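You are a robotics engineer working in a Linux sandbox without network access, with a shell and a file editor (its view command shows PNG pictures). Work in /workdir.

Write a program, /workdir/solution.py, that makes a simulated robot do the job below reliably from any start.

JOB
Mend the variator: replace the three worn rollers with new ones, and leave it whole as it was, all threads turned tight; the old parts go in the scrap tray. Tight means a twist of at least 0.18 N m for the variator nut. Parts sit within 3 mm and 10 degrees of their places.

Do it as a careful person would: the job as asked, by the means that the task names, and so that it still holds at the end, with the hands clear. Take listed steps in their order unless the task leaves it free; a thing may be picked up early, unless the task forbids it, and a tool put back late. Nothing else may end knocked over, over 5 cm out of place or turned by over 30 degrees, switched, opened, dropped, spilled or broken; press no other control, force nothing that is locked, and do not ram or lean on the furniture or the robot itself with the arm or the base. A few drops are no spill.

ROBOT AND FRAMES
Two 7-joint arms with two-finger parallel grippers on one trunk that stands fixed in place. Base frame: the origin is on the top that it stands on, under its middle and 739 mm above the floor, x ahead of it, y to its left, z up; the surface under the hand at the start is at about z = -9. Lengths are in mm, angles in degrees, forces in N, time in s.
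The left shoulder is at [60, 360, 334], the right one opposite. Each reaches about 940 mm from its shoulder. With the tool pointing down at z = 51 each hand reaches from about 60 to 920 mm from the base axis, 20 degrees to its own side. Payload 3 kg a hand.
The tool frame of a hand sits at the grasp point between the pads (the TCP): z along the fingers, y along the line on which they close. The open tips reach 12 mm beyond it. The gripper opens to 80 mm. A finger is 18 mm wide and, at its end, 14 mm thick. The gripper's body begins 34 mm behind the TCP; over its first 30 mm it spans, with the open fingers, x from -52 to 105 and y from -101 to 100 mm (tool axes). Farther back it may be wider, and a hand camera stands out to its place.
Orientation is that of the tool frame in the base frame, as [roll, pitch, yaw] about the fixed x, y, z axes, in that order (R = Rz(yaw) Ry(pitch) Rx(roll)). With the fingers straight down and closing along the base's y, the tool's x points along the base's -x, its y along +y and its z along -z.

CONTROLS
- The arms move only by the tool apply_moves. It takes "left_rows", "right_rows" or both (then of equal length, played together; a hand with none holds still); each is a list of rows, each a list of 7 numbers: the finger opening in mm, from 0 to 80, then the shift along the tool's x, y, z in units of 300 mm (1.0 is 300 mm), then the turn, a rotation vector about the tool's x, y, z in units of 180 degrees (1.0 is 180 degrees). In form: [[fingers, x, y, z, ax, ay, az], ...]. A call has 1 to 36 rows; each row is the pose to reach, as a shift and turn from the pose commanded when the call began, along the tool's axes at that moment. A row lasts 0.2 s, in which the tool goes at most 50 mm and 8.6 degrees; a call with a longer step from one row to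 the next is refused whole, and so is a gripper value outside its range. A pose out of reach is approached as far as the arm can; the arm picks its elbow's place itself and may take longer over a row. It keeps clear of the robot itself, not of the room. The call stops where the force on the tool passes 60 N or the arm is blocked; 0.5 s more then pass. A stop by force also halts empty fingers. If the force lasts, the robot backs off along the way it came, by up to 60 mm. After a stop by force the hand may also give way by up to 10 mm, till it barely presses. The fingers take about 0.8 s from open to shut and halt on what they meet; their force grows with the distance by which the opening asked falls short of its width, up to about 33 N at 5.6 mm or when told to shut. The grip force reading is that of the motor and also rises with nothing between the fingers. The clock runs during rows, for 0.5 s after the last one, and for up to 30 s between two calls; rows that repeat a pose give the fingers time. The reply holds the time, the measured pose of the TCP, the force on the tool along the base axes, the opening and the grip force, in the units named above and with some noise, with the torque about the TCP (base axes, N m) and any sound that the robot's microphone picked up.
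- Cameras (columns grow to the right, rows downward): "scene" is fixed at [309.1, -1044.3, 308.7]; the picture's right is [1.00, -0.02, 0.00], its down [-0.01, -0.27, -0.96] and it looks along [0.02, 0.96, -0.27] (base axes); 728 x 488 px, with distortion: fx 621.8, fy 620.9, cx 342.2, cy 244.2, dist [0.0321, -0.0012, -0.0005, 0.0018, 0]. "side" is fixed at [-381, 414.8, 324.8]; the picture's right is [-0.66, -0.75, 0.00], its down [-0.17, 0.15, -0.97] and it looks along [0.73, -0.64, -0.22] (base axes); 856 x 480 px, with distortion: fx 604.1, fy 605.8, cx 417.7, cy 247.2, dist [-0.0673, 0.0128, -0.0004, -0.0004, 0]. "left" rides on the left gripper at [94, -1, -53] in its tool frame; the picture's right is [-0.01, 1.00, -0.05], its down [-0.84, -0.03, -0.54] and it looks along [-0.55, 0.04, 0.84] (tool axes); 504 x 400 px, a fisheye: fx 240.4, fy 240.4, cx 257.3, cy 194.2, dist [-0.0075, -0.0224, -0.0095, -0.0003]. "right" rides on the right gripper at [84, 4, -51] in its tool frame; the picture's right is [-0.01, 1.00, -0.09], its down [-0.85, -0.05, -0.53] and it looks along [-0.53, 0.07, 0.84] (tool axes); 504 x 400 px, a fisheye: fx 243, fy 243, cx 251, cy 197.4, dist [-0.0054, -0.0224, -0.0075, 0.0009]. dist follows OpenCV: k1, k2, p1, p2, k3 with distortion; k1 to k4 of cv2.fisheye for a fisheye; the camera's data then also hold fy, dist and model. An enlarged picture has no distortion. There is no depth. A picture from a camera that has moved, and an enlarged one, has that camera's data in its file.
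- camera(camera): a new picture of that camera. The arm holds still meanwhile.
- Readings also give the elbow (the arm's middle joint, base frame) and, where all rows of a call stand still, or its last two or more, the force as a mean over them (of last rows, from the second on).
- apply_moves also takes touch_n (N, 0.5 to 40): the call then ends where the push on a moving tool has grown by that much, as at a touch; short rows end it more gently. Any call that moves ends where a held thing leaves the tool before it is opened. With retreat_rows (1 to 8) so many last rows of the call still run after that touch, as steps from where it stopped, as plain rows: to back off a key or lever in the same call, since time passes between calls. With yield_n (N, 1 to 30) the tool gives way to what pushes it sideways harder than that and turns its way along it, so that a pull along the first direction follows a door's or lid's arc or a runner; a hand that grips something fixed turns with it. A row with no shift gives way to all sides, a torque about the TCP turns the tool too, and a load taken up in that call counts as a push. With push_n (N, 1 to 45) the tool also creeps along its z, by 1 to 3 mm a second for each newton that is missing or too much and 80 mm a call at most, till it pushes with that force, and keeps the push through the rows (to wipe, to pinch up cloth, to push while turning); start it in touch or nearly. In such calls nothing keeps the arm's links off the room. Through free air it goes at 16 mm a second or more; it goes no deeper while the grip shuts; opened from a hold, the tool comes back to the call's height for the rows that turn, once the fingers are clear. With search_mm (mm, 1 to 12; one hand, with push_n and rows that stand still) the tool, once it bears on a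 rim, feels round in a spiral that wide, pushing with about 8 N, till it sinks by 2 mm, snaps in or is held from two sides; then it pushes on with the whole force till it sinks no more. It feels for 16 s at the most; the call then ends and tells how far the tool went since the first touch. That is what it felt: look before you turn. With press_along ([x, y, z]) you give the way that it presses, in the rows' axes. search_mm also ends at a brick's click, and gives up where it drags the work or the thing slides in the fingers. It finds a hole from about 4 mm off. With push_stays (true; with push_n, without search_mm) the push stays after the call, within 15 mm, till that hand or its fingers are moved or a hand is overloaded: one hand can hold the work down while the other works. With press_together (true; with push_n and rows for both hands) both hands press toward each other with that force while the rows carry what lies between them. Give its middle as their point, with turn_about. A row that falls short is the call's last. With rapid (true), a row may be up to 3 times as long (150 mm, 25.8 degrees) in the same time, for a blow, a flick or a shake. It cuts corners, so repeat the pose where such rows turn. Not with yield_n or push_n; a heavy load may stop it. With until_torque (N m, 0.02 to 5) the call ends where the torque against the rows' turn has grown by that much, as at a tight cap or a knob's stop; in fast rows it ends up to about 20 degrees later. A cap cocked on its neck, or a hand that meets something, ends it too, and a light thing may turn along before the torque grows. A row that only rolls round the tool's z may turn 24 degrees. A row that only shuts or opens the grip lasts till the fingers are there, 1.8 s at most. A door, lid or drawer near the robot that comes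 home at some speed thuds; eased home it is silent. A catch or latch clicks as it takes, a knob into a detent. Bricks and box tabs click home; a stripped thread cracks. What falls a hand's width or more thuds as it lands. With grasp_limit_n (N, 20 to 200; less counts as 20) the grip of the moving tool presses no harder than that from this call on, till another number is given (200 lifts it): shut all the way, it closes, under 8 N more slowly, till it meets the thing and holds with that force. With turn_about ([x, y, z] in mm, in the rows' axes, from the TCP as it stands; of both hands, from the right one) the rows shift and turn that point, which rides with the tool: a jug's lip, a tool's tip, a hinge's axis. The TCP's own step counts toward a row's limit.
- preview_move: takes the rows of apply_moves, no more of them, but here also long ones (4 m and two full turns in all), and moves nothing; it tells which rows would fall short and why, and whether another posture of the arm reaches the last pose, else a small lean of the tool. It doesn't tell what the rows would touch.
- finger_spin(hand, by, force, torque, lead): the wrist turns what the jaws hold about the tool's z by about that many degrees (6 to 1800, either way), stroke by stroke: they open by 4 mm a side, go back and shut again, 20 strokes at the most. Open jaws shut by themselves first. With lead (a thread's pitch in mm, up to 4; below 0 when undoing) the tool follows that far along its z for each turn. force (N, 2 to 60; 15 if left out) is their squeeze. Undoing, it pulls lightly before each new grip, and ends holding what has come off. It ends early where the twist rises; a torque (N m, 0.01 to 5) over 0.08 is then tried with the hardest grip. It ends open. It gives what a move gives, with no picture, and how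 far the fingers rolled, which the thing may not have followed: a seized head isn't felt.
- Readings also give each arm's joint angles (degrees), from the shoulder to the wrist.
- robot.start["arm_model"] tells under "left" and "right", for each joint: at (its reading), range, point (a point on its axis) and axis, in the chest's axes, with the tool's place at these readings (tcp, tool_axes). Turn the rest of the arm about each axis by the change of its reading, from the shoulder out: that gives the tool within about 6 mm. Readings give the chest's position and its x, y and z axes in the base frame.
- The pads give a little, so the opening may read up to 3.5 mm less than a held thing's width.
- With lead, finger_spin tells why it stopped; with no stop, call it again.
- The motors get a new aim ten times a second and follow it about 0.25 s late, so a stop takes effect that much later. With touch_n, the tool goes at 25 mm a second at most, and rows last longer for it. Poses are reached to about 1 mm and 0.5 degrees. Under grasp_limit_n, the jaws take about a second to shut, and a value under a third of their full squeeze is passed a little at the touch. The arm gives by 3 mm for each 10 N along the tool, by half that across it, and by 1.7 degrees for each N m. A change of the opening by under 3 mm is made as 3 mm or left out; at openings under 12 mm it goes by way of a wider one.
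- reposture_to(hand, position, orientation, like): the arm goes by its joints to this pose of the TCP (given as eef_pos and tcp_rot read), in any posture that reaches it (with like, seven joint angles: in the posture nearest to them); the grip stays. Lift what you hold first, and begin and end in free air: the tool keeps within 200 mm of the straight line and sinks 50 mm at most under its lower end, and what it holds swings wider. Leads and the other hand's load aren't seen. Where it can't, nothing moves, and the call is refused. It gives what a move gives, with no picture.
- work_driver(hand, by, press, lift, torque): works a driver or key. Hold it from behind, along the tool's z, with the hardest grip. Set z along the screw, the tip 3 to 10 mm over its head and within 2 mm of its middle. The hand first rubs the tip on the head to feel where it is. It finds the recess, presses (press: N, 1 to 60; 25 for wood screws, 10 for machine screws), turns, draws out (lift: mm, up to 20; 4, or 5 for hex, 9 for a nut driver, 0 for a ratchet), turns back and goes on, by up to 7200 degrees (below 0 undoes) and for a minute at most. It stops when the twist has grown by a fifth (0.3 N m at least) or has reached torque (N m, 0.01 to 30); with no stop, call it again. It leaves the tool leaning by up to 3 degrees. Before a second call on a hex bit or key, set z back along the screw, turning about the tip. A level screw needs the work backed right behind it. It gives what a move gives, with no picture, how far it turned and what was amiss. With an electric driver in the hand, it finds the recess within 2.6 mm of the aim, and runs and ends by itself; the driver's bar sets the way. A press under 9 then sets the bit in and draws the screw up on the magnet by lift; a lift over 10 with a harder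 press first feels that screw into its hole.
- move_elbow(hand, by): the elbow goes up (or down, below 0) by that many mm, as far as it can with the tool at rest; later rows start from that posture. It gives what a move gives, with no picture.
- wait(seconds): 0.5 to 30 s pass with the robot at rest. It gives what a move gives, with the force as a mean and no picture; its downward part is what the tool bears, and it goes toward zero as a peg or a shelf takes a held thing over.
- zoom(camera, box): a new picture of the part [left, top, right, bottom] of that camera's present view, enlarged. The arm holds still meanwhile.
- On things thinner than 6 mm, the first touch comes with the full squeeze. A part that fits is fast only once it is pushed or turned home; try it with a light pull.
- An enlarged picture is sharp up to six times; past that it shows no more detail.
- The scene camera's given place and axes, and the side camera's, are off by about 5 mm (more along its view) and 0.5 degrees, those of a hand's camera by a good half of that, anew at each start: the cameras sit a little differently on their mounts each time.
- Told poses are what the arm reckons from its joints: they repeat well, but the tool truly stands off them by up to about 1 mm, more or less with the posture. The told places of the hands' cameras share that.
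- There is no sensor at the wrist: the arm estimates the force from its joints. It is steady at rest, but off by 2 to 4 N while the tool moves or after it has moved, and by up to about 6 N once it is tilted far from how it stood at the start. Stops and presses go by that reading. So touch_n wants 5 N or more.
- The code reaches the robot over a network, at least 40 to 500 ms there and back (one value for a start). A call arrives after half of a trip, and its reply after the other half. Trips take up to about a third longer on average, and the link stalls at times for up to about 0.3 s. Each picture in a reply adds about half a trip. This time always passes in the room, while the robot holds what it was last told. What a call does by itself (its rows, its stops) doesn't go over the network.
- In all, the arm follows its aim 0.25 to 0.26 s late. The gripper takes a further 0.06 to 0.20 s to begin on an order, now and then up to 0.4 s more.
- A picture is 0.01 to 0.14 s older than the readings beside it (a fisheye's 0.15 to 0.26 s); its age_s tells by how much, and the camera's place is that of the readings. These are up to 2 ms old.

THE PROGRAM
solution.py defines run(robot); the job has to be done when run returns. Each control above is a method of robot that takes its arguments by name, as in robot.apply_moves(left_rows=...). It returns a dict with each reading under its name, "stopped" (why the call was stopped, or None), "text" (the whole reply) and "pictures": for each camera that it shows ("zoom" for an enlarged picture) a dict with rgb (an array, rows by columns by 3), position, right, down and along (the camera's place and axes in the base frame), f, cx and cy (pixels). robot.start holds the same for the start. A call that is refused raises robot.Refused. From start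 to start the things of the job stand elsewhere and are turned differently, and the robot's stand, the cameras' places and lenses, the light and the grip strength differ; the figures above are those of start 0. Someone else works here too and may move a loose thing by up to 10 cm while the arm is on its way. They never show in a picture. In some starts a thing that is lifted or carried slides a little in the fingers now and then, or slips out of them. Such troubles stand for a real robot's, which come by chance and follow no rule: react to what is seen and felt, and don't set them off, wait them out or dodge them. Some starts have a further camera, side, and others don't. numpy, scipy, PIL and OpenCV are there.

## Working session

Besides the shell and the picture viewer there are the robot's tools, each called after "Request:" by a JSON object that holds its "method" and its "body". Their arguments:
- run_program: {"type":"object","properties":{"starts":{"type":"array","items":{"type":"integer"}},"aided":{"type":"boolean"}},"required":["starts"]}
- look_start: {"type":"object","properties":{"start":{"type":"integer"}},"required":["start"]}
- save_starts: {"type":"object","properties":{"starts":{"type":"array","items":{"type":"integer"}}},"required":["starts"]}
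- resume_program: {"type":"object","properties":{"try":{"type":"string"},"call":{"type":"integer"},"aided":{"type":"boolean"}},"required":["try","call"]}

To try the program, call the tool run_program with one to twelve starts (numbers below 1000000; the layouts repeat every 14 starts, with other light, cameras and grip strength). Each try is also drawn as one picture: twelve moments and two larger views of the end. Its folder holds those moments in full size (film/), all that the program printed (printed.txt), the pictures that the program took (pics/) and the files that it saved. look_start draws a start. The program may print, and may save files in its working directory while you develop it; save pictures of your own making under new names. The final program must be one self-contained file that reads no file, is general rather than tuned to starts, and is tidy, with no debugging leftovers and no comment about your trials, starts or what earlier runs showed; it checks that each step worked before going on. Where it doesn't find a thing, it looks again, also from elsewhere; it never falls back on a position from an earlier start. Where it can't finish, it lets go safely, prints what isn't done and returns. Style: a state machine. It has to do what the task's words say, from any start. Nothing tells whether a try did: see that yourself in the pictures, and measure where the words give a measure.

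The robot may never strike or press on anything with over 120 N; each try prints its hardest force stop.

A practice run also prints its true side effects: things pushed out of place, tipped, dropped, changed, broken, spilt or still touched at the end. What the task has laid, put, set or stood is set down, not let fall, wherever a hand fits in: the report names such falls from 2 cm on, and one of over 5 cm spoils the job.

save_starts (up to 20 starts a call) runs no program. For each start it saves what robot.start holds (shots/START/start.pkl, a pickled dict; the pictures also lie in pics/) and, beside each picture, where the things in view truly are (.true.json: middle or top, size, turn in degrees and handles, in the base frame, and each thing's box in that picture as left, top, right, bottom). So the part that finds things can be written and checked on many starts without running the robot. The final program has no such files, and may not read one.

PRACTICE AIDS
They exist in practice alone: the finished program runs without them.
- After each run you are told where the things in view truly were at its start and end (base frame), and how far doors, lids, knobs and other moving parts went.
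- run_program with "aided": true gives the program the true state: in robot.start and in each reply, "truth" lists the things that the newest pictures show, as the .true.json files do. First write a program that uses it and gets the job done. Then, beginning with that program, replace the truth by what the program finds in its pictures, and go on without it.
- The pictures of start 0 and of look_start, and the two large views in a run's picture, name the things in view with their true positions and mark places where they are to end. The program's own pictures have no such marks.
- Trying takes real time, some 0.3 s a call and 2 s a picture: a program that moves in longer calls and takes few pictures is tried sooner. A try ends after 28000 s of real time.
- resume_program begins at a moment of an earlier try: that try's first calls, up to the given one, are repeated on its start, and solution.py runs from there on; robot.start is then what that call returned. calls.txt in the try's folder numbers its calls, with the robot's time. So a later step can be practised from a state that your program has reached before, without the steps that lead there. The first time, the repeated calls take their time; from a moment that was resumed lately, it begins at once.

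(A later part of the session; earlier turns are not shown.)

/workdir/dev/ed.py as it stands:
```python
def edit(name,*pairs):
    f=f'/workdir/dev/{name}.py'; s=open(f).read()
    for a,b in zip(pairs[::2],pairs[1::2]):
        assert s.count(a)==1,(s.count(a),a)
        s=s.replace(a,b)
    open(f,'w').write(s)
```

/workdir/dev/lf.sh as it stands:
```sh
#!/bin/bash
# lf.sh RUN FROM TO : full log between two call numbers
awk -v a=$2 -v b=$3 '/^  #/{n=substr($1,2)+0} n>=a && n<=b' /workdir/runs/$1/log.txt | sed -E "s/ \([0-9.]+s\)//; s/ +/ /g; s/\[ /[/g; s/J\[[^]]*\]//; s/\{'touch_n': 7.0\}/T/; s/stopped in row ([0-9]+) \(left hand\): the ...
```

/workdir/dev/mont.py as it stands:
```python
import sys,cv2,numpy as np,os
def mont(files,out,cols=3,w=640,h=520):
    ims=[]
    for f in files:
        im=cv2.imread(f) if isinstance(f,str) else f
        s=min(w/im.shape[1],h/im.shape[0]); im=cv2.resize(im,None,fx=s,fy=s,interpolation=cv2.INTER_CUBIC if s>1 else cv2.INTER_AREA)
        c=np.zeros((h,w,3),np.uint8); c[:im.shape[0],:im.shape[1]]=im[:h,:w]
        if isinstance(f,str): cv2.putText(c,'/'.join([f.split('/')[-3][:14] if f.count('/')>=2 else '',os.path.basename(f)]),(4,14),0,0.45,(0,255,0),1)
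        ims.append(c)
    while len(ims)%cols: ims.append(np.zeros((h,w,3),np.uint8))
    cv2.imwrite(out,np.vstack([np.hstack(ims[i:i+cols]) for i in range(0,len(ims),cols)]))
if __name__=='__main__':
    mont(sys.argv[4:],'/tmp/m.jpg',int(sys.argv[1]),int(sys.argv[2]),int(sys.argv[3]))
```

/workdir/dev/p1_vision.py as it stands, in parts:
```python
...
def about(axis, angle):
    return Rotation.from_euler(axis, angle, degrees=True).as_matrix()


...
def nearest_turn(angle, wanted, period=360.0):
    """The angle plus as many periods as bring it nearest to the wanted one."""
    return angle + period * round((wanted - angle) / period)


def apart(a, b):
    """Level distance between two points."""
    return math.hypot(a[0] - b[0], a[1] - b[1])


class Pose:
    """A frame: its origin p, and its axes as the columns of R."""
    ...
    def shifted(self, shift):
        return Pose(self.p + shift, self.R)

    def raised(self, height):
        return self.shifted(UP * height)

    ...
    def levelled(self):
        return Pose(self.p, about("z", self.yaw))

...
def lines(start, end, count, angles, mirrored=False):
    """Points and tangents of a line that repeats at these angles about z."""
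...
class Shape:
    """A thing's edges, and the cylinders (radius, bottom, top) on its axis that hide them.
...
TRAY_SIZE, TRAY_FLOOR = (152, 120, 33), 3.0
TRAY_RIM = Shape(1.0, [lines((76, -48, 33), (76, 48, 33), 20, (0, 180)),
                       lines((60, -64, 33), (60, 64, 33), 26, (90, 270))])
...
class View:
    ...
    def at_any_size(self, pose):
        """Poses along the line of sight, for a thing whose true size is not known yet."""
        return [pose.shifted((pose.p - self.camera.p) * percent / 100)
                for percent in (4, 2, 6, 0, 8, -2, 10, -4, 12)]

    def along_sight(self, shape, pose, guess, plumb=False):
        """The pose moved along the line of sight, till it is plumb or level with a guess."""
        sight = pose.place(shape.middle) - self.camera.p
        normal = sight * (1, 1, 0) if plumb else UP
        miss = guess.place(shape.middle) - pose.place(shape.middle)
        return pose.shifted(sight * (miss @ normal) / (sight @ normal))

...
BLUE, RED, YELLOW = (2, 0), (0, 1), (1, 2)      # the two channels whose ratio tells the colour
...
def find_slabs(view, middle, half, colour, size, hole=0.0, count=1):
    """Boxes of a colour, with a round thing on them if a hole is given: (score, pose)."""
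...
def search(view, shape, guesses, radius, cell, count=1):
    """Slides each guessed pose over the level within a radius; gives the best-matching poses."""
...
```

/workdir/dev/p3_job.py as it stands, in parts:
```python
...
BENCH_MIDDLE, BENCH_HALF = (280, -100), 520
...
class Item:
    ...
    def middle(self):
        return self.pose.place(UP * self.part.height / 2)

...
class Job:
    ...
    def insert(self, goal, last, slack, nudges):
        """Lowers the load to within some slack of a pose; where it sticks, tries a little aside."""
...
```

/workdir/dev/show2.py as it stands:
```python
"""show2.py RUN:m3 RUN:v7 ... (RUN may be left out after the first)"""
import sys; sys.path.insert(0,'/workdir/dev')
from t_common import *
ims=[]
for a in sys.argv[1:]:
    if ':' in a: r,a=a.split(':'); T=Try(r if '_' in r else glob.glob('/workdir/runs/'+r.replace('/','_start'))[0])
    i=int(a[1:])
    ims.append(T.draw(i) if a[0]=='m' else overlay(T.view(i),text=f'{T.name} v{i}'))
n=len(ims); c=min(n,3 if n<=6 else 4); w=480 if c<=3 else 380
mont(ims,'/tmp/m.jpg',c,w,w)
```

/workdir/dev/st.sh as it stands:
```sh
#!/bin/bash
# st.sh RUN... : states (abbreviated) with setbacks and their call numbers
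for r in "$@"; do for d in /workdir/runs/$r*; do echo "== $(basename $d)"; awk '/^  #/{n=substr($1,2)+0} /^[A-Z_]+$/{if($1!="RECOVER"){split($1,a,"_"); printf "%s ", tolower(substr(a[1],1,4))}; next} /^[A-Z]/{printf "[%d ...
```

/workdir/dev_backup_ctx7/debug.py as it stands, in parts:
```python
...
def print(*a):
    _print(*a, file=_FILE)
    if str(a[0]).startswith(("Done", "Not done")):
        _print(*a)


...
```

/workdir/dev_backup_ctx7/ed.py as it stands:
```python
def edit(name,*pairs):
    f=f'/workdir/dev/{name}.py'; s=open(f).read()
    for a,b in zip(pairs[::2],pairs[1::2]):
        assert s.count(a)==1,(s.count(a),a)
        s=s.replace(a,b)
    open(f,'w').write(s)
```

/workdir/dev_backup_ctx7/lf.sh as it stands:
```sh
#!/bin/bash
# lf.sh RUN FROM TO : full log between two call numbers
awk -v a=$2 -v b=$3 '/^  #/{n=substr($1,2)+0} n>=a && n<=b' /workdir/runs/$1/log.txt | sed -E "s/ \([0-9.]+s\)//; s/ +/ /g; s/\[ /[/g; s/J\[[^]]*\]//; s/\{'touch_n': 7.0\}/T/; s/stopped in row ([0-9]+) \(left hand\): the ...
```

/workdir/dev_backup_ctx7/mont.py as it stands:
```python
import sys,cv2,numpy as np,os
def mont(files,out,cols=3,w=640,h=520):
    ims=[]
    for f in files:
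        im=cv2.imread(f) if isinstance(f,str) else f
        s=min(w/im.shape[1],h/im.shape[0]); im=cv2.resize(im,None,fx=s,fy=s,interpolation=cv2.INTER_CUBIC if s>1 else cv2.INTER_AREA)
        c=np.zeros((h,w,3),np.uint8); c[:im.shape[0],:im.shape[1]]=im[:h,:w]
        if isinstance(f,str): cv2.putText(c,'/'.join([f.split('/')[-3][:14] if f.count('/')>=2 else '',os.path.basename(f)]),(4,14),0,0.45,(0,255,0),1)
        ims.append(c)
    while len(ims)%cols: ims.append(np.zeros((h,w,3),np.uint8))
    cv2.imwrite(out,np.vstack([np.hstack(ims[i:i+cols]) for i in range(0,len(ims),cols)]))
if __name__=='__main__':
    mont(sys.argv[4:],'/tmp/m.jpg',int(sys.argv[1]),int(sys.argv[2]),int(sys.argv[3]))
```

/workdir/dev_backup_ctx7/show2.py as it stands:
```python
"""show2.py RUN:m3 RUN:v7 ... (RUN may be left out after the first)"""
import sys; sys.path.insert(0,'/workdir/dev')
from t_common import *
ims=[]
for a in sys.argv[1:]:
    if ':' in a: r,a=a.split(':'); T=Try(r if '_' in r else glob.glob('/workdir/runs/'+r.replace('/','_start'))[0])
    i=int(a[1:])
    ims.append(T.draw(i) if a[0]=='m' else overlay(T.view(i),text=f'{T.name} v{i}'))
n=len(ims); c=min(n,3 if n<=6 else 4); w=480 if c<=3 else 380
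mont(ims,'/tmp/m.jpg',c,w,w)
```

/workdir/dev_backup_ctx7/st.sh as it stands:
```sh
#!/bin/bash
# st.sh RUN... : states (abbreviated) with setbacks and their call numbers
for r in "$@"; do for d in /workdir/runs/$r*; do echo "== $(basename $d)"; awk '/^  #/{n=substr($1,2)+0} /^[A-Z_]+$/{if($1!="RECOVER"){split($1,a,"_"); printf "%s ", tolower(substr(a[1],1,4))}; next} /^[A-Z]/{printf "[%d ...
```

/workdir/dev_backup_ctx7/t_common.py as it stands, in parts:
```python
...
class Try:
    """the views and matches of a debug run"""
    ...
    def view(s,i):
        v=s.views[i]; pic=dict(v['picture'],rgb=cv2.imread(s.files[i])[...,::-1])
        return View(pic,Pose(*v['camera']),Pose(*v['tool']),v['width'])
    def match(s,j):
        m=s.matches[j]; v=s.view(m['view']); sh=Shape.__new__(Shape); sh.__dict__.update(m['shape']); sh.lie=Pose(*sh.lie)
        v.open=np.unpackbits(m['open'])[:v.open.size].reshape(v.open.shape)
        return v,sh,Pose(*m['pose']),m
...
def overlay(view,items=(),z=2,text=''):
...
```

```bash
cd /workdir; sed -i 's/s\/the \/\/g;/s\/the \/\/g; s\/\\[[0-9]* [A-Z_]*: left arm was held up\\] \\[[0-9]* The [a-z ]* was dropped.\\] \/\/g; s\/INJECT \/\/g; s\/ is not to be had where it was seen\/ N.A.\/g;/' dev/st.sh; dev/st.sh 029
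```

```text
== 029_start111
make surv slid meas surv undo lay [111 nut r21 z135 -> [(1, 92, 0)]] rumm undo [148 nut r0 z115 -> [(130, 4, 180)]] rumm hunt take lay take lay [206 gear r80 z135 -> [(31, 61, 4)]] rumm [221 ORACLE 0.73 t4] fetc lay take lay insp extr scra [275 worn roller r19 z149 -> [(196, 6, 0)]] rumm extr scra [304 worn roller r28 z113 -> [(29, 43, 90), (196, 6, 0)]] rumm [318 ORACLE 0.64 t82] fetc [318 FETCH: worn roller N.A.] rumm [332 ORACLE 0.65 t81] fetc [332 FETCH: worn roller N.A.] rumm [346 ORACLE 0.64 t71] fetc [346 FETCH: worn roller N.A.] rumm [360 ORACLE 0.62 t71] fetc [360 FETCH: worn roller N.A.] rumm [374 ORACLE 0.65 t83] extr scra extr scra hunt fetc [445 FETCH: worn roller N.A.] hunt [507 HUNT: worn roller is not in sight] rumm hunt fetc [550 FETCH: worn roller N.A.] hunt [612 HUNT: worn roller is not in sight] rumm hunt fetc [656 FETCH: worn roller N.A.] hunt [719 HUNT: worn roller is not in sight] rumm hunt fetc [761 FETCH: worn roller N.A.] hunt [825 HUNT: worn roller is not in sight] rumm hunt fetc [870 FETCH: worn roller N.A.] [875 Not done: worn rollers are not all in scrap tray; new rollers are not all in their seats; not back on shaft: plate, gear, washer, nut; nut is not tightened.] 
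== 029_start112
make surv slid meas surv undo lay take lay take lay [148 gear r79 z135 -> [(0, 72, 0)]] rumm [165 ORACLE 0.15 t62] fetc [169 FETCH: gear N.A.] rumm [183 ORACLE 0.14 t63] fetc [187 FETCH: gear N.A.] rumm [201 ORACLE 0.11 t61] fetc [205 FETCH: gear N.A.] rumm [220 ORACLE 0.17 t62] fetc [224 FETCH: gear N.A.] rumm [238 ORACLE 0.17 t63] fetc [242 FETCH: gear N.A.] rumm [256 ORACLE 0.13 t62] fetc [260 FETCH: gear N.A.] rumm [274 ORACLE 0.16 t62] fetc [278 FETCH: gear N.A.] rumm [292 ORACLE 0.10 t60] fetc [298 FETCH: gear N.A.] rumm [311 ORACLE 0.15 t58] fetc [316 FETCH: gear N.A.] [321 Not done: worn rollers are not all in scrap tray; new rollers are not all in their seats; not back on shaft: gear, washer, nut; nut is not tightened.] 
== 029_start113
make surv meas surv undo lay [101 nut r15 z135 -> [(0, 93, 0)]] rumm undo lay [140 nut r71 z135 -> [(185, 4, 180)]] rumm hunt take lay [177 washer r73 z135 -> [(117, 2, 180)]] rumm hunt take lay take lay insp extr scra [254 worn roller r43 z184 -> [(135, 7, 180)]] rumm extr scra [284 worn roller r27 z135 -> [(29, 43, 90), (135, 7, 180)]] rumm [300 ORACLE 0.61 t93] extr scra [313 SCRAP: scrap tray is not where it was] find scra [325 SCRAP: scrap tray is not where it was] find scra [337 SCRAP: scrap tray is not where it was] find scra [349 SCRAP: scrap tray is not where it was] find scra [361 SCRAP: scrap tray is not where it was] find scra [373 SCRAP: scrap tray is not where it was] find scra [385 SCRAP: scrap tray is not where it was] find scra [397 SCRAP: scrap tray is not where it was] find scra [409 SCRAP: scrap tray is not where it was] [423 Not done: worn rollers are not all in scrap tray; new rollers are not all in their seats; not back on shaft: plate, gear, washer, nut; nut is not tightened.] 
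== 029_start114
make surv slid meas surv undo lay take lay take lay take lay insp extr scra [195 worn roller r85 z135 -> [(72, 20, 90)]] rumm [210 ORACLE 0.87 t89] extr scra [226 worn roller r4 z135 -> [(29, 43, 90)]] rumm [242 ORACLE 0.69 t94] extr scra extr scra fetc scra hunt fetc seat insp fetc lay fetc seat insp fetc seat [404 new roller r89 z135 -> [(134, 9, 90)]] rumm hunt fetc seat insp 3P N slid [692 Done: variator is mended.] 
```

```bash
cd /workdir; dev/lf.sh 029_start112 160 166 | grep -E " m[0-9]+|shaft"; echo; dev/lf.sh 029_start113 305 326 | grep -E " m[0-9]+|SCRAP"; echo; dev/lf.sh 029_start111 305 318 | grep -vE " a[0-9]+ | repos"; dev/lf.sh 029_start111 425 445 | tail -22
```

```text
 #161 v23 m22 variator<visit_shaft 0.78 at [278.3 -95.5 -9.4] off [-0.4 -0.3 -0. ] yaw -42.5 tilt 0.1
 #164 v24 m23 variator<visit_shaft 0.78 at [278.4 -95.1 -9.3] off [0.1 0.4 0.1] yaw -42.4 tilt 0.1
 #165 v25 m24 on_shaft<rummage 0.03 at [276.5 -92.9 58.2] off [-1.9 2.2 0. ] yaw -39.8 tilt 0.0
 on shaft gear 3.5

SCRAP
 #313 v54 m47 tray<scrap 0.49 at [372.7 -385.7 -22.1] off [0.9 11. -7.1] yaw 172.2 tilt 0.8
 #313 v54 m48 tray<scrap 0.24 at [605.5 -387.7 -35.5] off [4.9 1.1 -20.4] yaw 77.3 tilt 2.3
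SCRAP: the scrap tray is not where it was
 #320 v55 m49 tray<<genexpr> 0.97 at [372.2 -404.2 14.9] off [-5.1 34.1 40.2] yaw 82.9 tilt 2.9
SCRAP
 #325 v56 m50 tray<scrap 0.40 at [382.3 -358.4 -37.7] off [5.8 -4.5 -22.6] yaw 171.4 tilt 0.3
 #325 v56 m51 tray<scrap 0.66 at [370.2 -443.4 -37.5] off [-3.7 -6.2 -22.5] yaw 172.3 tilt 0.8
SCRAP: the scrap tray is not where it was

The worn roller was dropped.
RUMMAGE
 #312 v55 m49 variator<visit_shaft 0.64 at [379.9 -215.7 -2.3] off [-0.4 -0.1 0.1] yaw -78.8 tilt 0.1
 #315 v56 m50 variator<visit_shaft 0.69 at [380.3 -215.5 -2.5] off [0.3 0.2 -0.1] yaw -78.9 tilt 0.3
 #318 v57 m51 variator<visit_shaft 0.62 at [379.9 -215.6 -2.7] off [-0.5 -0.1 -0.3] yaw -78.9 tilt 0.1
 loose [] true [[402.0, -195.0, 41.0]]
ORACLE 0.64 t82
FETCH
 no way
FETCH: the worn roller is not to be had where it was seen
RECOVER
 #433 v89 m97 glimpse<hunt 0.34 at [-226.3 -425.1 -2.4] off [-8. -9.3 0. ] yaw -3.7 tilt 0.0
 #434 v90 m98 glimpse<hunt 0.91 at [211.4 222.2 6.1] off [3.9 -7.6 -0. ] yaw 19.2 tilt 0.0
 stuff [182.4 163.2 144.2] -0.1 -0.08
 #434 v90 m99 glimpse<hunt 0.68 at [210.9 223.7 6.1] off [3.4 -6.1 -0. ] yaw -0.9 tilt 0.0
 stuff [182.1 162.3 143. ] -0.09 -0.08
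 #435 v91 m100 glimpse<hunt 0.55 at [522.7 263.9 -2.4] off [8.8 6. -0. ] yaw 56.5 tilt 0.0
 #435 v91 m101 glimpse<hunt 0.34 at [515.8 257.7 -2.4] off [1.9 -0.1 -0. ] yaw -0.1 tilt 0.0
 #436 v92 m102 glimpse<hunt 0.51 at [-220.3 19.2 -2.4] off [-2.1 2.3 0. ] yaw -11.1 tilt 0.0
 #436 v92 m103 glimpse<hunt 0.37 at [-217.1 20.3 -2.4] off [1.1 3.4 0. ] yaw 3.1 tilt 0.0
 #438 a10 [382.2 81.3 337.6] y-30.0 l32.9 w80.0 F[1. -0.1 0.8] Mz0.03  
 #440 v94 m104 glimpse<hunt 0.56 at [525.2 -79.4 -2.4] off [4.3 -5.2 -0. ] yaw 44.6 tilt 0.0
 stuff [79.6 58.3 51.5] 0.09 -0.09
 #440 v94 m105 glimpse<hunt 0.93 at [526.4 -80.5 -2.4] off [5.5 -6.2 0. ] yaw -1.5 tilt 0.0
 stuff [80.2 56.1 48.5] 0.13 -0.07
FETCH
 #442 a20 [525.2 -81.3 110.5] y-163.8 l38.0 w80.0 F[1.2 0.4 0. ] Mz0.08  
 #443 a3 [524.9 -81.7 67.3] y-163.3 l38.0 w80.0 F[0.4 1. 0.1] Mz-0.05  
 #444 a2 [524.9 -81.6 67.3] y-163.3 l38.0 w26.9 F[0.4 1. 0.1] Mz-0.06  
 #445 v95 m106 lying<fetch 0.63 at [526.3 -82.1 -3.7] off [-0.1 -1.6 -1.3] yaw -1.5 tilt 2.3
 stuff [94.1 76.5 74. ] -0.01 -0.17
FETCH: the worn roller is not to be had where it was seen
RECOVER
```

```bash
cd /workdir; python3 dev/show2.py 029/112:v24 m24 029/113:m47 m49 029/111:v55 v56 v93 m106
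```

```text
(no output)
```

View /tmp/m.jpg

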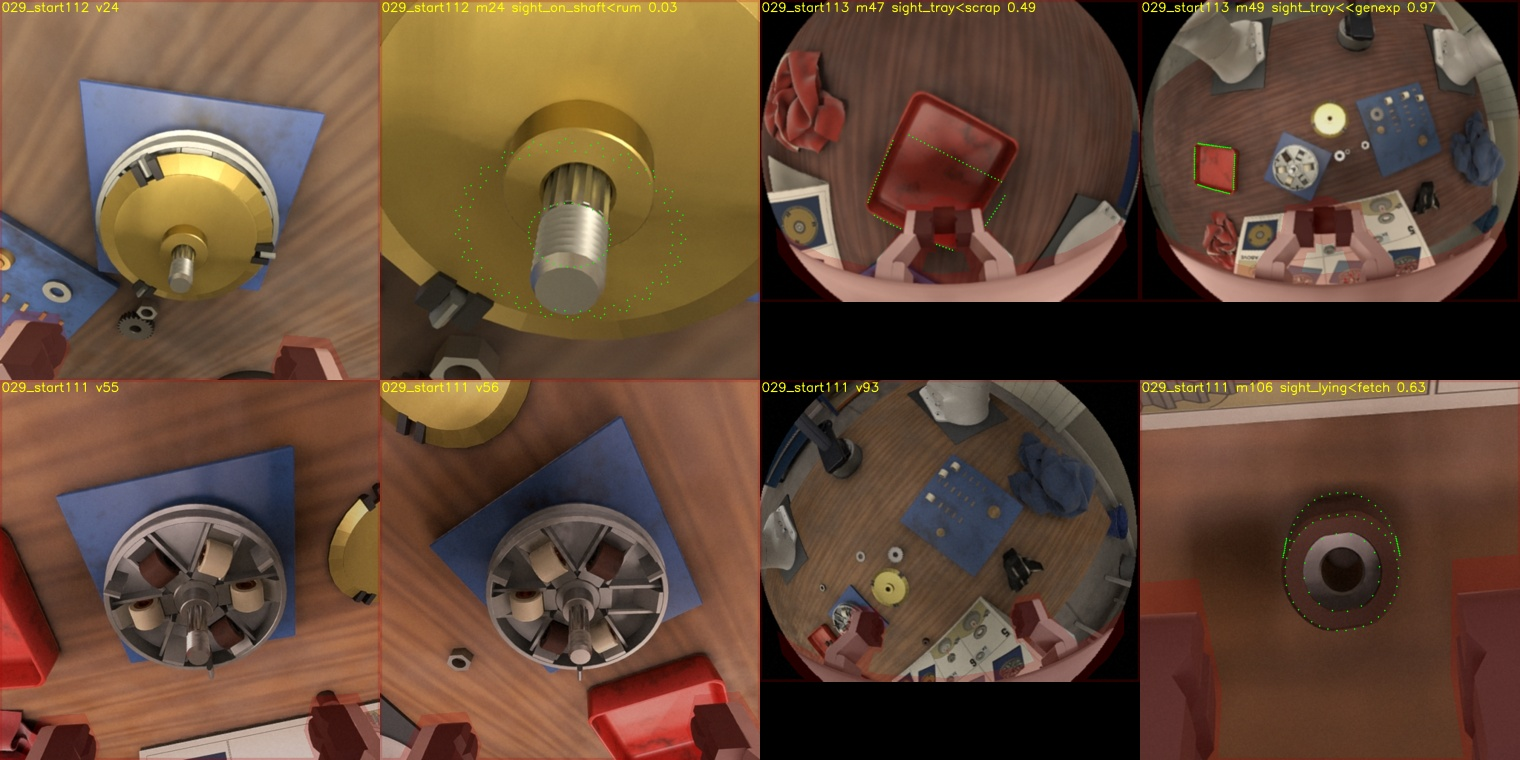

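```bash
cd /workdir; python3 - <<'E'
import sys; sys.path.insert(0,'dev')
from ed import edit
edit('debug','''            if r.get("truth") and r.get("pictures"):
                _TRUTH = r["truth"]''','''            if r.get("pictures"):
                _TRUTH = r.get("truth") or []''')
E
cat > dev/t_tray.py <<'E'
"""tray sighting on all logged views"""
import sys; sys.path.insert(0,'/workdir/dev')
from t_common import *
from multiprocessing import Pool
def sight(view,middle,half,table):
    out=[]
    for share,rough in find_slabs(view,(*middle[:2],table),half,RED,TRAY_SIZE,count=2):
        turned=search(view,TRAY_RIM,[g.turned("z",t) for g in view.at_any_size(rough)[:5:2] for t in range(0,180,3)],45,2.0)[0]
        guesses=[g.turned("z",t) for g in view.at_any_size(turned.shifted((view.camera.p-turned.p)*0.04)) for t in (0,-2,2)]
        score,pose=match(view,TRAY_RIM,guesses,6,(3,3,10,1,1,3),cell=0.8)
        eye=view.camera.p; k=(table-eye[2])/(pose.p[2]-eye[2])
        out.append((share,score,Pose(eye+k*(pose.p-eye),about('z',pose.yaw)),k,rough))
    return out
def one(d):
    cv2.setNumThreads(1)
    T=Try(d); out=[]; seen=set()
    for j,m in enumerate(T.matches):
        if not m['who'].startswith('sight_tray') or m['view'] in seen or len(seen)>4: continue
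        seen.add(m['view']); v,_,_,_=T.match(j)
        tr=[t for t in T.views[m['view']]['truth'] if t['name']=='scrap tray' and 'centre' in t]
        if not tr: continue
        tr=tr[0]; c=np.array(tr['centre']); close='scrap' in m['who']
        for share,score,pose,k,rough in sight(v,c if close else BENCH_MIDDLE,220 if close else BENCH_HALF,tr['foot_top_z'][0]+0.5):
            out.append((T.name,j,close,share,score,apart(pose.p,c),abs(nearest_turn(pose.yaw-tr['yaw'],0,180)),k,tr['size'][0]/162,apart(rough.p,c)))
    return out
R=sum(Pool(2).map(one,sorted(sum([glob.glob(f'/workdir/runs/{r}*') for r in sys.argv[1:]],[]))),[])
for close in (False,True):
  for true in (True,False):
    rr=[r for r in R if r[2]==close and (r[9]<70)==true]; a=np.array([r[3:] for r in rr])
    print('close',close,'true',true,len(a)); print('  min',a.min(0)); print('  med',np.median(a,0)); print('  max',a.max(0))
    for r in rr:
        if (r[4]<0.7 or r[5]>8 or r[3]<0.4) if true else r[4]>0.68: print('     ',r[0],r[1],np.array(r[3:]))
E
time python3 dev/t_tray.py 024 026 029
```

```text
close False true True 6
  min [0.81 0.97 0.96 0.2  0.9  0.92 1.  ]
  med [0.84 0.98 9.97 0.85 0.91 0.96 2.86]
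  max [ 0.85  0.98 11.98  1.71  0.99  1.    4.27]
      026_start104 2 [ 0.83  0.97 11.66  0.85  0.91  0.96  2.12]
      026_start104 12 [ 0.81  0.97 11.98  0.85  0.91  0.96  1.8 ]
      026_start107 12 [0.82 0.98 9.39 0.53 0.91 1.   3.61]
      026_start109 12 [ 0.85  0.98 10.54  0.2   0.9   0.99  1.  ]
close False true False 6
  min [ 0.23  0.39 23.59  0.08  0.86  0.92 76.04]
  med [ 0.29  0.47 39.98 12.69  0.95  0.96 79.59]
  max [  0.3    0.71 224.16  87.36   1.07   1.   211.4 ]
      026_start104 2 [  0.28   0.71 221.64  23.8    1.07   0.96 211.4 ]
close True true True 62
  min [0.39 0.57 0.17 0.   0.86 0.86 0.  ]
  med [0.7  0.96 5.1  0.38 0.91 0.93 3.54]
  max [ 0.94  0.99 23.8   1.05  1.01  1.   60.05]
      024_start0 30 [0.87 0.96 9.77 0.41 0.89 0.96 2.5 ]
      024_start13 34 [0.75 0.93 8.23 0.45 0.9  0.87 5.  ]
      024_start3 32 [ 0.5   0.91 14.85  0.08  0.91  1.    7.91]
      024_start3 34 [ 0.65  0.96 13.23  0.19  0.9   1.    5.  ]
      024_start9 30 [0.73 0.99 8.33 0.81 0.92 1.   5.59]
      024_start9 32 [0.78 0.94 9.74 0.69 0.91 1.   5.59]
      024_start9 34 [ 0.67  0.98 10.37  0.63  0.91  1.    5.  ]
      026_start100 30 [0.73 0.96 9.47 0.28 0.87 0.93 0.  ]
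      026_start100 34 [ 0.73  0.94 10.39  0.55  0.87  0.93  0.  ]
      026_start101 30 [ 0.77  0.98 11.71  0.72  0.93  1.    5.59]
      026_start101 32 [ 0.74  0.93 13.1   0.49  0.9   1.    7.5 ]
      026_start101 34 [ 0.7   0.99 13.45  0.06  0.89  1.    7.07]
      026_start104 34 [0.76 0.97 8.51 0.33 0.91 0.96 2.5 ]
      026_start107 30 [0.76 0.97 9.97 0.   0.91 1.   5.59]
      026_start107 32 [ 0.8   0.93 12.59  0.32  0.92  1.    5.59]
      026_start107 34 [0.68 0.97 9.32 0.48 0.92 1.   7.5 ]
      026_start109 30 [ 0.85  0.98 11.93  0.05  0.9   0.99  5.59]
      026_start109 32 [ 0.8   0.94 10.39  0.21  0.89  0.99  3.54]
      026_start109 34 [0.81 0.97 8.31 0.17 0.91 0.99 5.59]
      026_start110 32 [ 0.51  0.91 10.1   1.05  0.89  0.92  3.54]
      026_start99 28 [0.58 0.93 9.86 0.32 0.92 0.96 3.54]
      026_start99 30 [ 0.62  0.92 12.    0.09  0.9   0.96  5.59]
      026_start99 32 [ 0.67  0.95 13.85  0.29  0.87  0.96  3.54]
      029_start111 67 [ 0.66  0.92 11.37  0.58  0.86  0.87  5.59]
      029_start113 47 [ 0.47  0.95 12.8   0.26  0.91  0.96 23.72]
      029_start113 50 [ 0.39  0.57 23.8   0.23  0.9   0.96 60.05]
      029_start113 50 [ 0.39  0.95 11.66  0.53  0.91  0.96 20.16]
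      029_start114 39 [0.87 0.95 9.2  0.64 0.87 0.93 0.  ]
close True true False 60
  min [ 0.26  0.33 13.01  0.19  0.9   0.86 70.04]
  med [  0.37   0.55 221.83  40.59   0.96   0.93 194.78]
  max [  0.56   0.9  267.31  89.49   1.02   1.   231.75]
      026_start105 30 [  0.44   0.76 123.87  13.44   0.9    0.94  77.5 ]
      026_start108 28 [ 0.45  0.9  13.01  0.36  0.98  0.93 74.2 ]
real	0m29.024s
user	0m54.031s
sys	0m1.226s
```

```bash
cd /workdir; python3 - <<'E'
import sys; sys.path.insert(0,'dev')
from ed import edit
edit('p1_vision','''[lines((76, -48, 33), (76, 48, 33), 20, (0, 180)),
                       lines((60, -64, 33), (60, 64, 33), 26, (90, 270))]''','''[lines((73, -44, 35), (73, 44, 35), 20, (0, 180)),
                       lines((56.5, -60, 35), (56.5, 60, 35), 26, (90, 270))]''')
edit('t_tray',"Pose(eye+k*(pose.p-eye),about('z',pose.yaw))","view.along_sight(TRAY_RIM,pose,rough).levelled()","r[5]>8","r[5]>6",
"(3,3,10,1,1,3)","(3,3,10,0.2,0.2,3)")
E
time python3 dev/t_tray.py 023 024 026 029
```

```text
close False true True 8
  min [0.75 0.97 9.36 0.16 0.91 0.92 1.  ]
  med [ 0.84  0.97 14.43  0.62  0.95  0.96  2.86]
  max [ 0.86  0.99 15.8   1.46  0.98  1.    5.32]
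      023_start12 9 [0.86 0.98 9.36 0.16 0.98 0.92 1.8 ]
      023_start6 11 [ 0.75  0.98 15.8   0.59  0.95  0.96  5.32]
      026_start104 2 [ 0.83  0.97 12.43  0.48  0.91  0.96  2.12]
      026_start104 12 [ 0.81  0.97 14.77  0.81  0.96  0.96  1.8 ]
      026_start107 12 [ 0.82  0.98 12.55  0.65  0.96  1.    3.61]
      026_start109 12 [ 0.85  0.99 14.09  0.3   0.94  0.99  1.  ]
      026_start110 2 [ 0.84  0.97 14.92  1.11  0.95  0.92  4.12]
      026_start110 10 [ 0.85  0.97 15.79  1.46  0.95  0.92  4.27]
close False true False 8
  min [ 0.23  0.37 18.8   0.15  0.82  0.92 74.24]
  med [ 0.29  0.65 85.1  44.52  0.88  0.96 79.59]
  max [  0.3    0.97 238.45  89.57   0.95   1.   211.4 ]
      023_start12 9 [ 0.25  0.97 18.8   0.99  0.94  0.92 74.24]
      026_start104 2 [  0.28   0.89 238.45  40.32   0.86   0.96 211.4 ]
      026_start104 12 [  0.3    0.75 235.78  40.58   0.87   0.96 208.12]
      026_start110 10 [ 0.23  0.68 24.77 89.57  0.82  0.92 78.96]
close True true True 86
  min [0.39 0.63 1.07 0.   0.86 0.86 0.  ]
  med [0.7  0.95 9.03 0.3  0.93 0.93 3.54]
  max [ 0.94  0.99 17.54  4.65  1.05  1.   60.05]
      023_start0 31 [0.84 0.95 8.22 0.17 0.92 0.96 2.5 ]
      023_start0 33 [0.78 0.95 8.97 0.21 0.92 0.96 2.5 ]
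      023_start11 29 [ 0.78  0.95 13.31  0.24  0.94  0.99  5.59]
      023_start11 31 [0.78 0.98 9.95 0.26 0.94 0.99 5.  ]
      023_start11 33 [ 0.68  0.97 11.62  0.16  0.94  0.99  5.  ]
      023_start12 27 [0.77 0.94 7.77 0.35 0.97 0.92 2.5 ]
      023_start12 31 [ 0.66  0.93 13.72  0.32  0.86  0.92  0.  ]
      023_start2 31 [ 0.66  0.95 10.93  0.5   0.92  0.93  2.5 ]
      023_start2 33 [ 0.66  0.94 11.03  0.55  0.92  0.93  0.  ]
      023_start2 35 [ 0.66  0.94 10.52  0.47  0.92  0.93  0.  ]
      023_start3 29 [ 0.66  0.91 14.9   0.11  0.95  1.    5.59]
      023_start3 33 [ 0.5   0.89 13.44  0.1   0.91  1.    7.91]
      023_start5 35 [0.73 0.96 9.79 0.15 0.86 0.86 5.59]
      023_start6 29 [ 0.87  0.9  15.16  0.13  0.91  0.96  2.5 ]
      023_start6 31 [ 0.87  0.95 12.57  0.21  0.9   0.96  2.5 ]
      023_start6 33 [ 0.8   0.95 12.63  0.21  0.9   0.96  2.5 ]
      024_start0 30 [ 0.87  0.94 10.02  0.07  0.86  0.96  2.5 ]
      024_start0 32 [ 0.75  0.97 12.84  0.03  0.89  0.96  3.54]
      024_start10 28 [ 0.49  0.95 12.49  0.27  0.9   0.93  2.5 ]
      024_start13 30 [ 0.79  0.94 10.03  0.52  0.92  0.87  5.  ]
      024_start13 34 [0.75 0.93 8.47 0.39 0.94 0.87 5.  ]
      024_start3 32 [ 0.5   0.94 12.62  0.21  0.94  1.    7.91]
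      024_start3 34 [ 0.65  0.96 17.54  0.2   0.95  1.    5.  ]
      024_start9 30 [0.73 0.98 9.1  0.67 0.95 1.   5.59]
      024_start9 32 [ 0.78  0.94 15.2   0.69  0.95  1.    5.59]
      024_start9 34 [ 0.67  0.93 11.52  0.76  0.95  1.    5.  ]
      026_start100 30 [0.73 0.96 7.91 0.32 0.91 0.93 0.  ]
      026_start100 32 [ 0.85  0.97 12.7   0.84  0.87  0.93  0.  ]
      026_start100 34 [0.73 0.96 9.3  0.71 0.9  0.93 0.  ]
      026_start101 30 [ 0.77  0.97 11.22  0.69  0.97  1.    5.59]
      026_start101 32 [ 0.74  0.93 12.31  0.42  0.94  1.    7.5 ]
      026_start101 34 [ 0.7   0.98 14.15  0.26  0.93  1.    7.07]
      026_start102 30 [0.72 0.96 8.76 0.01 0.89 0.87 2.5 ]
      026_start102 32 [0.67 0.94 6.15 0.16 0.95 0.87 3.54]
      026_start103 34 [0.5  0.96 9.33 0.26 0.87 0.86 5.59]
      026_start104 30 [ 0.83  0.95 12.86  0.46  0.91  0.96  2.5 ]
      026_start104 34 [ 0.76  0.94 15.67  0.47  0.9   0.96  2.5 ]
      026_start105 30 [ 0.56  0.92 11.34  0.69  0.87  0.94  0.  ]
      026_start107 30 [ 0.76  0.98 11.26  0.32  0.96  1.    5.59]
      026_start107 32 [ 0.8   0.94 14.78  0.01  0.95  1.    5.59]
      026_start107 34 [0.68 0.98 9.25 0.23 0.95 1.   7.5 ]
      026_start108 28 [ 0.74  0.95 10.35  0.08  0.89  0.93  2.5 ]
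      026_start108 32 [0.69 0.93 6.16 0.37 0.94 0.93 2.5 ]
      026_start109 30 [ 0.85  0.98 12.35  0.12  0.94  0.99  5.59]
      026_start109 32 [ 0.8   0.94 15.46  1.6   0.94  0.99  3.54]
      026_start109 34 [0.81 0.98 8.51 0.06 0.94 0.99 5.59]
      026_start110 28 [0.63 0.93 8.2  0.79 0.95 0.92 0.  ]
      026_start110 32 [0.51 0.92 8.87 0.76 0.88 0.92 3.54]
      026_start99 28 [ 0.58  0.94 11.72  0.45  0.94  0.96  3.54]
      026_start99 30 [ 0.62  0.93 14.08  0.09  0.94  0.96  5.59]
      026_start99 32 [ 0.67  0.94 13.2   0.3   0.93  0.96  3.54]
      029_start111 65 [0.76 0.94 8.65 0.58 0.9  0.87 5.  ]
      029_start111 67 [0.66 0.95 6.72 0.48 0.86 0.87 5.59]
      029_start113 47 [ 0.47  0.95  7.79  0.3   0.87  0.96 23.72]
      029_start113 50 [ 0.39  0.63 15.28  4.65  0.91  0.96 60.05]
      029_start113 50 [ 0.39  0.96 11.55  0.29  0.94  0.96 20.16]
      029_start114 35 [0.88 0.96 6.09 0.49 0.93 0.93 0.  ]
      029_start114 37 [ 0.94  0.96 12.1   0.37  0.87  0.93  0.  ]
      029_start114 39 [0.87 0.95 7.83 0.6  0.91 0.93 0.  ]
close True true False 84
  min [ 0.26  0.3  12.39  0.02  0.85  0.86 70.04]
  med [  0.37   0.54 218.43  41.89   0.96   0.93 190.11]
  max [  0.56   0.94 267.03  89.83   1.06   1.   231.75]
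      023_start11 29 [ 0.31  0.73 33.83 89.83  0.86  0.99 80.35]
      023_start12 27 [ 0.38  0.83 28.44 86.06  0.86  0.92 77.18]
      026_start108 28 [ 0.45  0.94 12.39  0.2   1.01  0.93 74.2 ]
      026_start109 32 [ 0.29  0.69 43.02 87.52  0.85  0.99 85.15]
real	0m37.847s
user	1m10.079s
sys	0m1.287s
```

```bash
cd /workdir; python3 - <<'E'
import sys; sys.path.insert(0,'dev')
from ed import edit
edit('t_tray',"view.along_sight(TRAY_RIM,pose,rough).levelled()","view.along_sight(TRAY_RIM,pose,rough.raised(float(os.environ['H']))).levelled()",
"    for r in rr:\n","    for r in rr[:0]:\n")
E
for h in -8 -14 -20; do echo H $h; H=$h python3 dev/t_tray.py 024 026 029 | grep -A3 "true True" | grep -v min; done
```

```text
H -8
close False true True 6
  med [ 0.84  0.97 10.26  0.73  0.95  0.96  2.86]
  max [ 0.85  0.99 11.79  1.46  0.96  1.    4.27]
--
close True true True 62
  med [0.7  0.95 8.61 0.38 0.94 0.93 3.54]
  max [ 0.94  0.98 16.33  4.65  1.05  1.   60.05]
H -14
close False true True 6
  med [0.84 0.97 7.11 0.73 0.95 0.96 2.86]
  max [0.85 0.99 8.83 1.46 0.96 1.   4.27]
--
close True true True 62
  med [0.7  0.95 8.56 0.38 0.94 0.93 3.54]
  max [ 0.94  0.98 17.2   4.65  1.05  1.   60.05]
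H -20
close False true True 6
  med [0.84 0.97 3.98 0.73 0.95 0.96 2.86]
  max [0.85 0.99 5.96 1.46 0.96 1.   4.27]
--
close True true True 62
  med [0.7  0.95 8.05 0.38 0.94 0.93 3.54]
  max [ 0.94  0.98 18.12  4.65  1.05  1.   60.05]
```

```bash
cd /workdir; cat > /tmp/a.py <<'E'
import sys; sys.path.insert(0,'/workdir/dev')
from t_common import *
ims=[]
for r,j in (('024_start3',34),('026_start104',34),('026_start109',32)):
    T=Try(r); v,_,_,m=T.match(j)
    tr=[t for t in T.views[m['view']]['truth'] if t['name']=='scrap tray' and 'centre' in t][0]; print(tr)
    s=tr['size'][0]/162
    def rect(a,b,z): return [lines((a,-b+18,z),(a,b-18,z),8,(0,180)),lines((b,-a+18,z),(b,a-18,z),10,(90,270))]
    sh=Shape(s,rect(81,62,38)+rect(70,51,5))
    im=overlay(v,[(sh,Pose((*tr['centre'][:2],tr['foot_top_z'][0]),about('z',tr['yaw'])))],z=3)
    ims.append(im[250:1050,350:1150])
mont(ims,'/tmp/m.jpg',3,520,520)
E
python3 /tmp/a.py
```

```text
{'name': 'scrap tray', 'centre': [384.0, -372.0, 15.0], 'size': [162.0, 124.0, 38.0], 'yaw': -70.0, 'tilt': 0, 'foot_top_z': [-4.0, 34.0]}
{'name': 'scrap tray', 'centre': [386.0, -321.0, 9.0], 'size': [156.0, 123.0, 35.0], 'yaw': -85.0, 'tilt': 0, 'foot_top_z': [-8.0, 26.0]}
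{'name': 'scrap tray', 'centre': [356.0, -345.0, 12.0], 'size': [161.0, 112.0, 33.0], 'yaw': -91.0, 'tilt': 0, 'foot_top_z': [-5.0, 28.0]}
```

View /tmp/m.jpg

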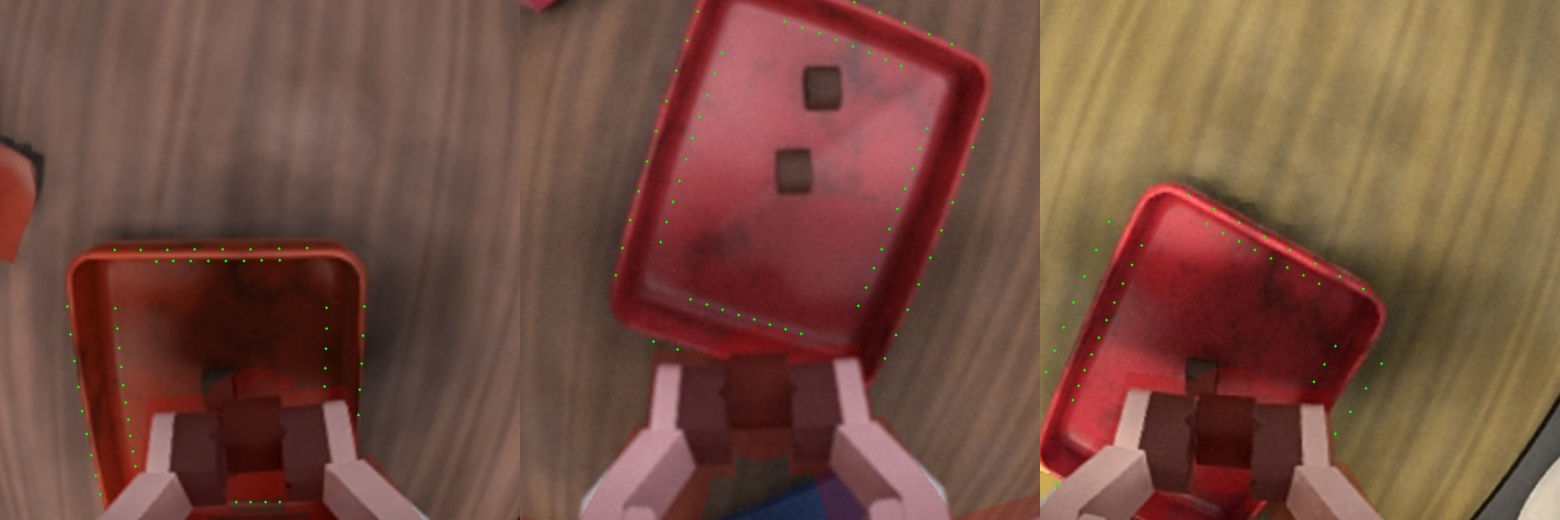

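```bash
cd /workdir; python3 - <<'E'
import sys; sys.path.insert(0,'dev')
from ed import edit
edit('p1_vision','''[lines((73, -44, 35), (73, 44, 35), 20, (0, 180)),
                       lines((56.5, -60, 35), (56.5, 60, 35), 26, (90, 270))]''','''[lines((76, -48, 33), (76, 48, 33), 20, (0, 180)),
                       lines((60, -64, 33), (60, 64, 33), 26, (90, 270))]''')
E
cat > dev/t_tray.py <<'E'
"""confirming the tray from close by"""
import sys; sys.path.insert(0,'/workdir/dev')
from t_common import *
from multiprocessing import Pool
def one(d):
    cv2.setNumThreads(1)
    T=Try(d); out=[]; seen=set(); rng=np.random.default_rng(len(d))
    for j,m in enumerate(T.matches):
        if not m['who'].startswith('sight_tray<scrap') or m['view'] in seen or len(seen)>2: continue
        seen.add(m['view']); v,_,_,_=T.match(j)
        tr=[t for t in T.views[m['view']]['truth'] if t['name']=='scrap tray' and 'centre' in t]
        if not tr: continue
        tr=tr[0]; P=Pose((*tr['centre'][:2],tr['foot_top_z'][0]),about('z',tr['yaw']+rng.normal()))
        row=[]
        for off in (4,30,55,90):
            a=rng.uniform(0,6.3); Q=P.shifted((off*np.cos(a),off*np.sin(a),0))
            s,p=match(v,TRAY_RIM,[g.turned("z",t) for g in v.at_any_size(Q) for t in (0,-2,2)],8,(3,3,10,1,1,3),cell=0.8)
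            row.append(s)
        out.append((T.name,j,*row))
    return out
R=sum(Pool(2).map(one,sorted(sum([glob.glob(f'/workdir/runs/{r}*') for r in sys.argv[1:]],[]))),[])
a=np.array([r[2:] for r in R]); print(len(a)); print(np.percentile(a,[0,3,10,50,90,97,100],axis=0)); print(sorted(R,key=lambda r:r[2])[:3])
E
python3 dev/t_tray.py 023 024 026 029
```

```text
85
[[ 0.9   0.26  0.01 -0.02]
 [ 0.93  0.31  0.06  0.01]
 [ 0.94  0.36  0.11  0.03]
 [ 0.97  0.53  0.3   0.17]
 [ 0.98  0.62  0.44  0.36]
 [ 0.99  0.65  0.49  0.4 ]
 [ 0.99  0.71  0.52  0.47]]
[('023_start4', 29, np.float64(0.9006230744153186), np.float64(0.31374114635396766), np.float64(0.011773327717161719), np.float64(0.1618732157794386)), ('024_start13', 34, np.float64(0.9132301550685906), np.float64(0.4611978860780275), np.float64(0.3855608845362001), np.float64(0.09002307058463409)), ('024_start3', 32, np.float64(0.9172715170916338), np.float64(0.6089741394439839), np.float64(0.3847027357646774), np.float64(0.25553127622831934))]
```

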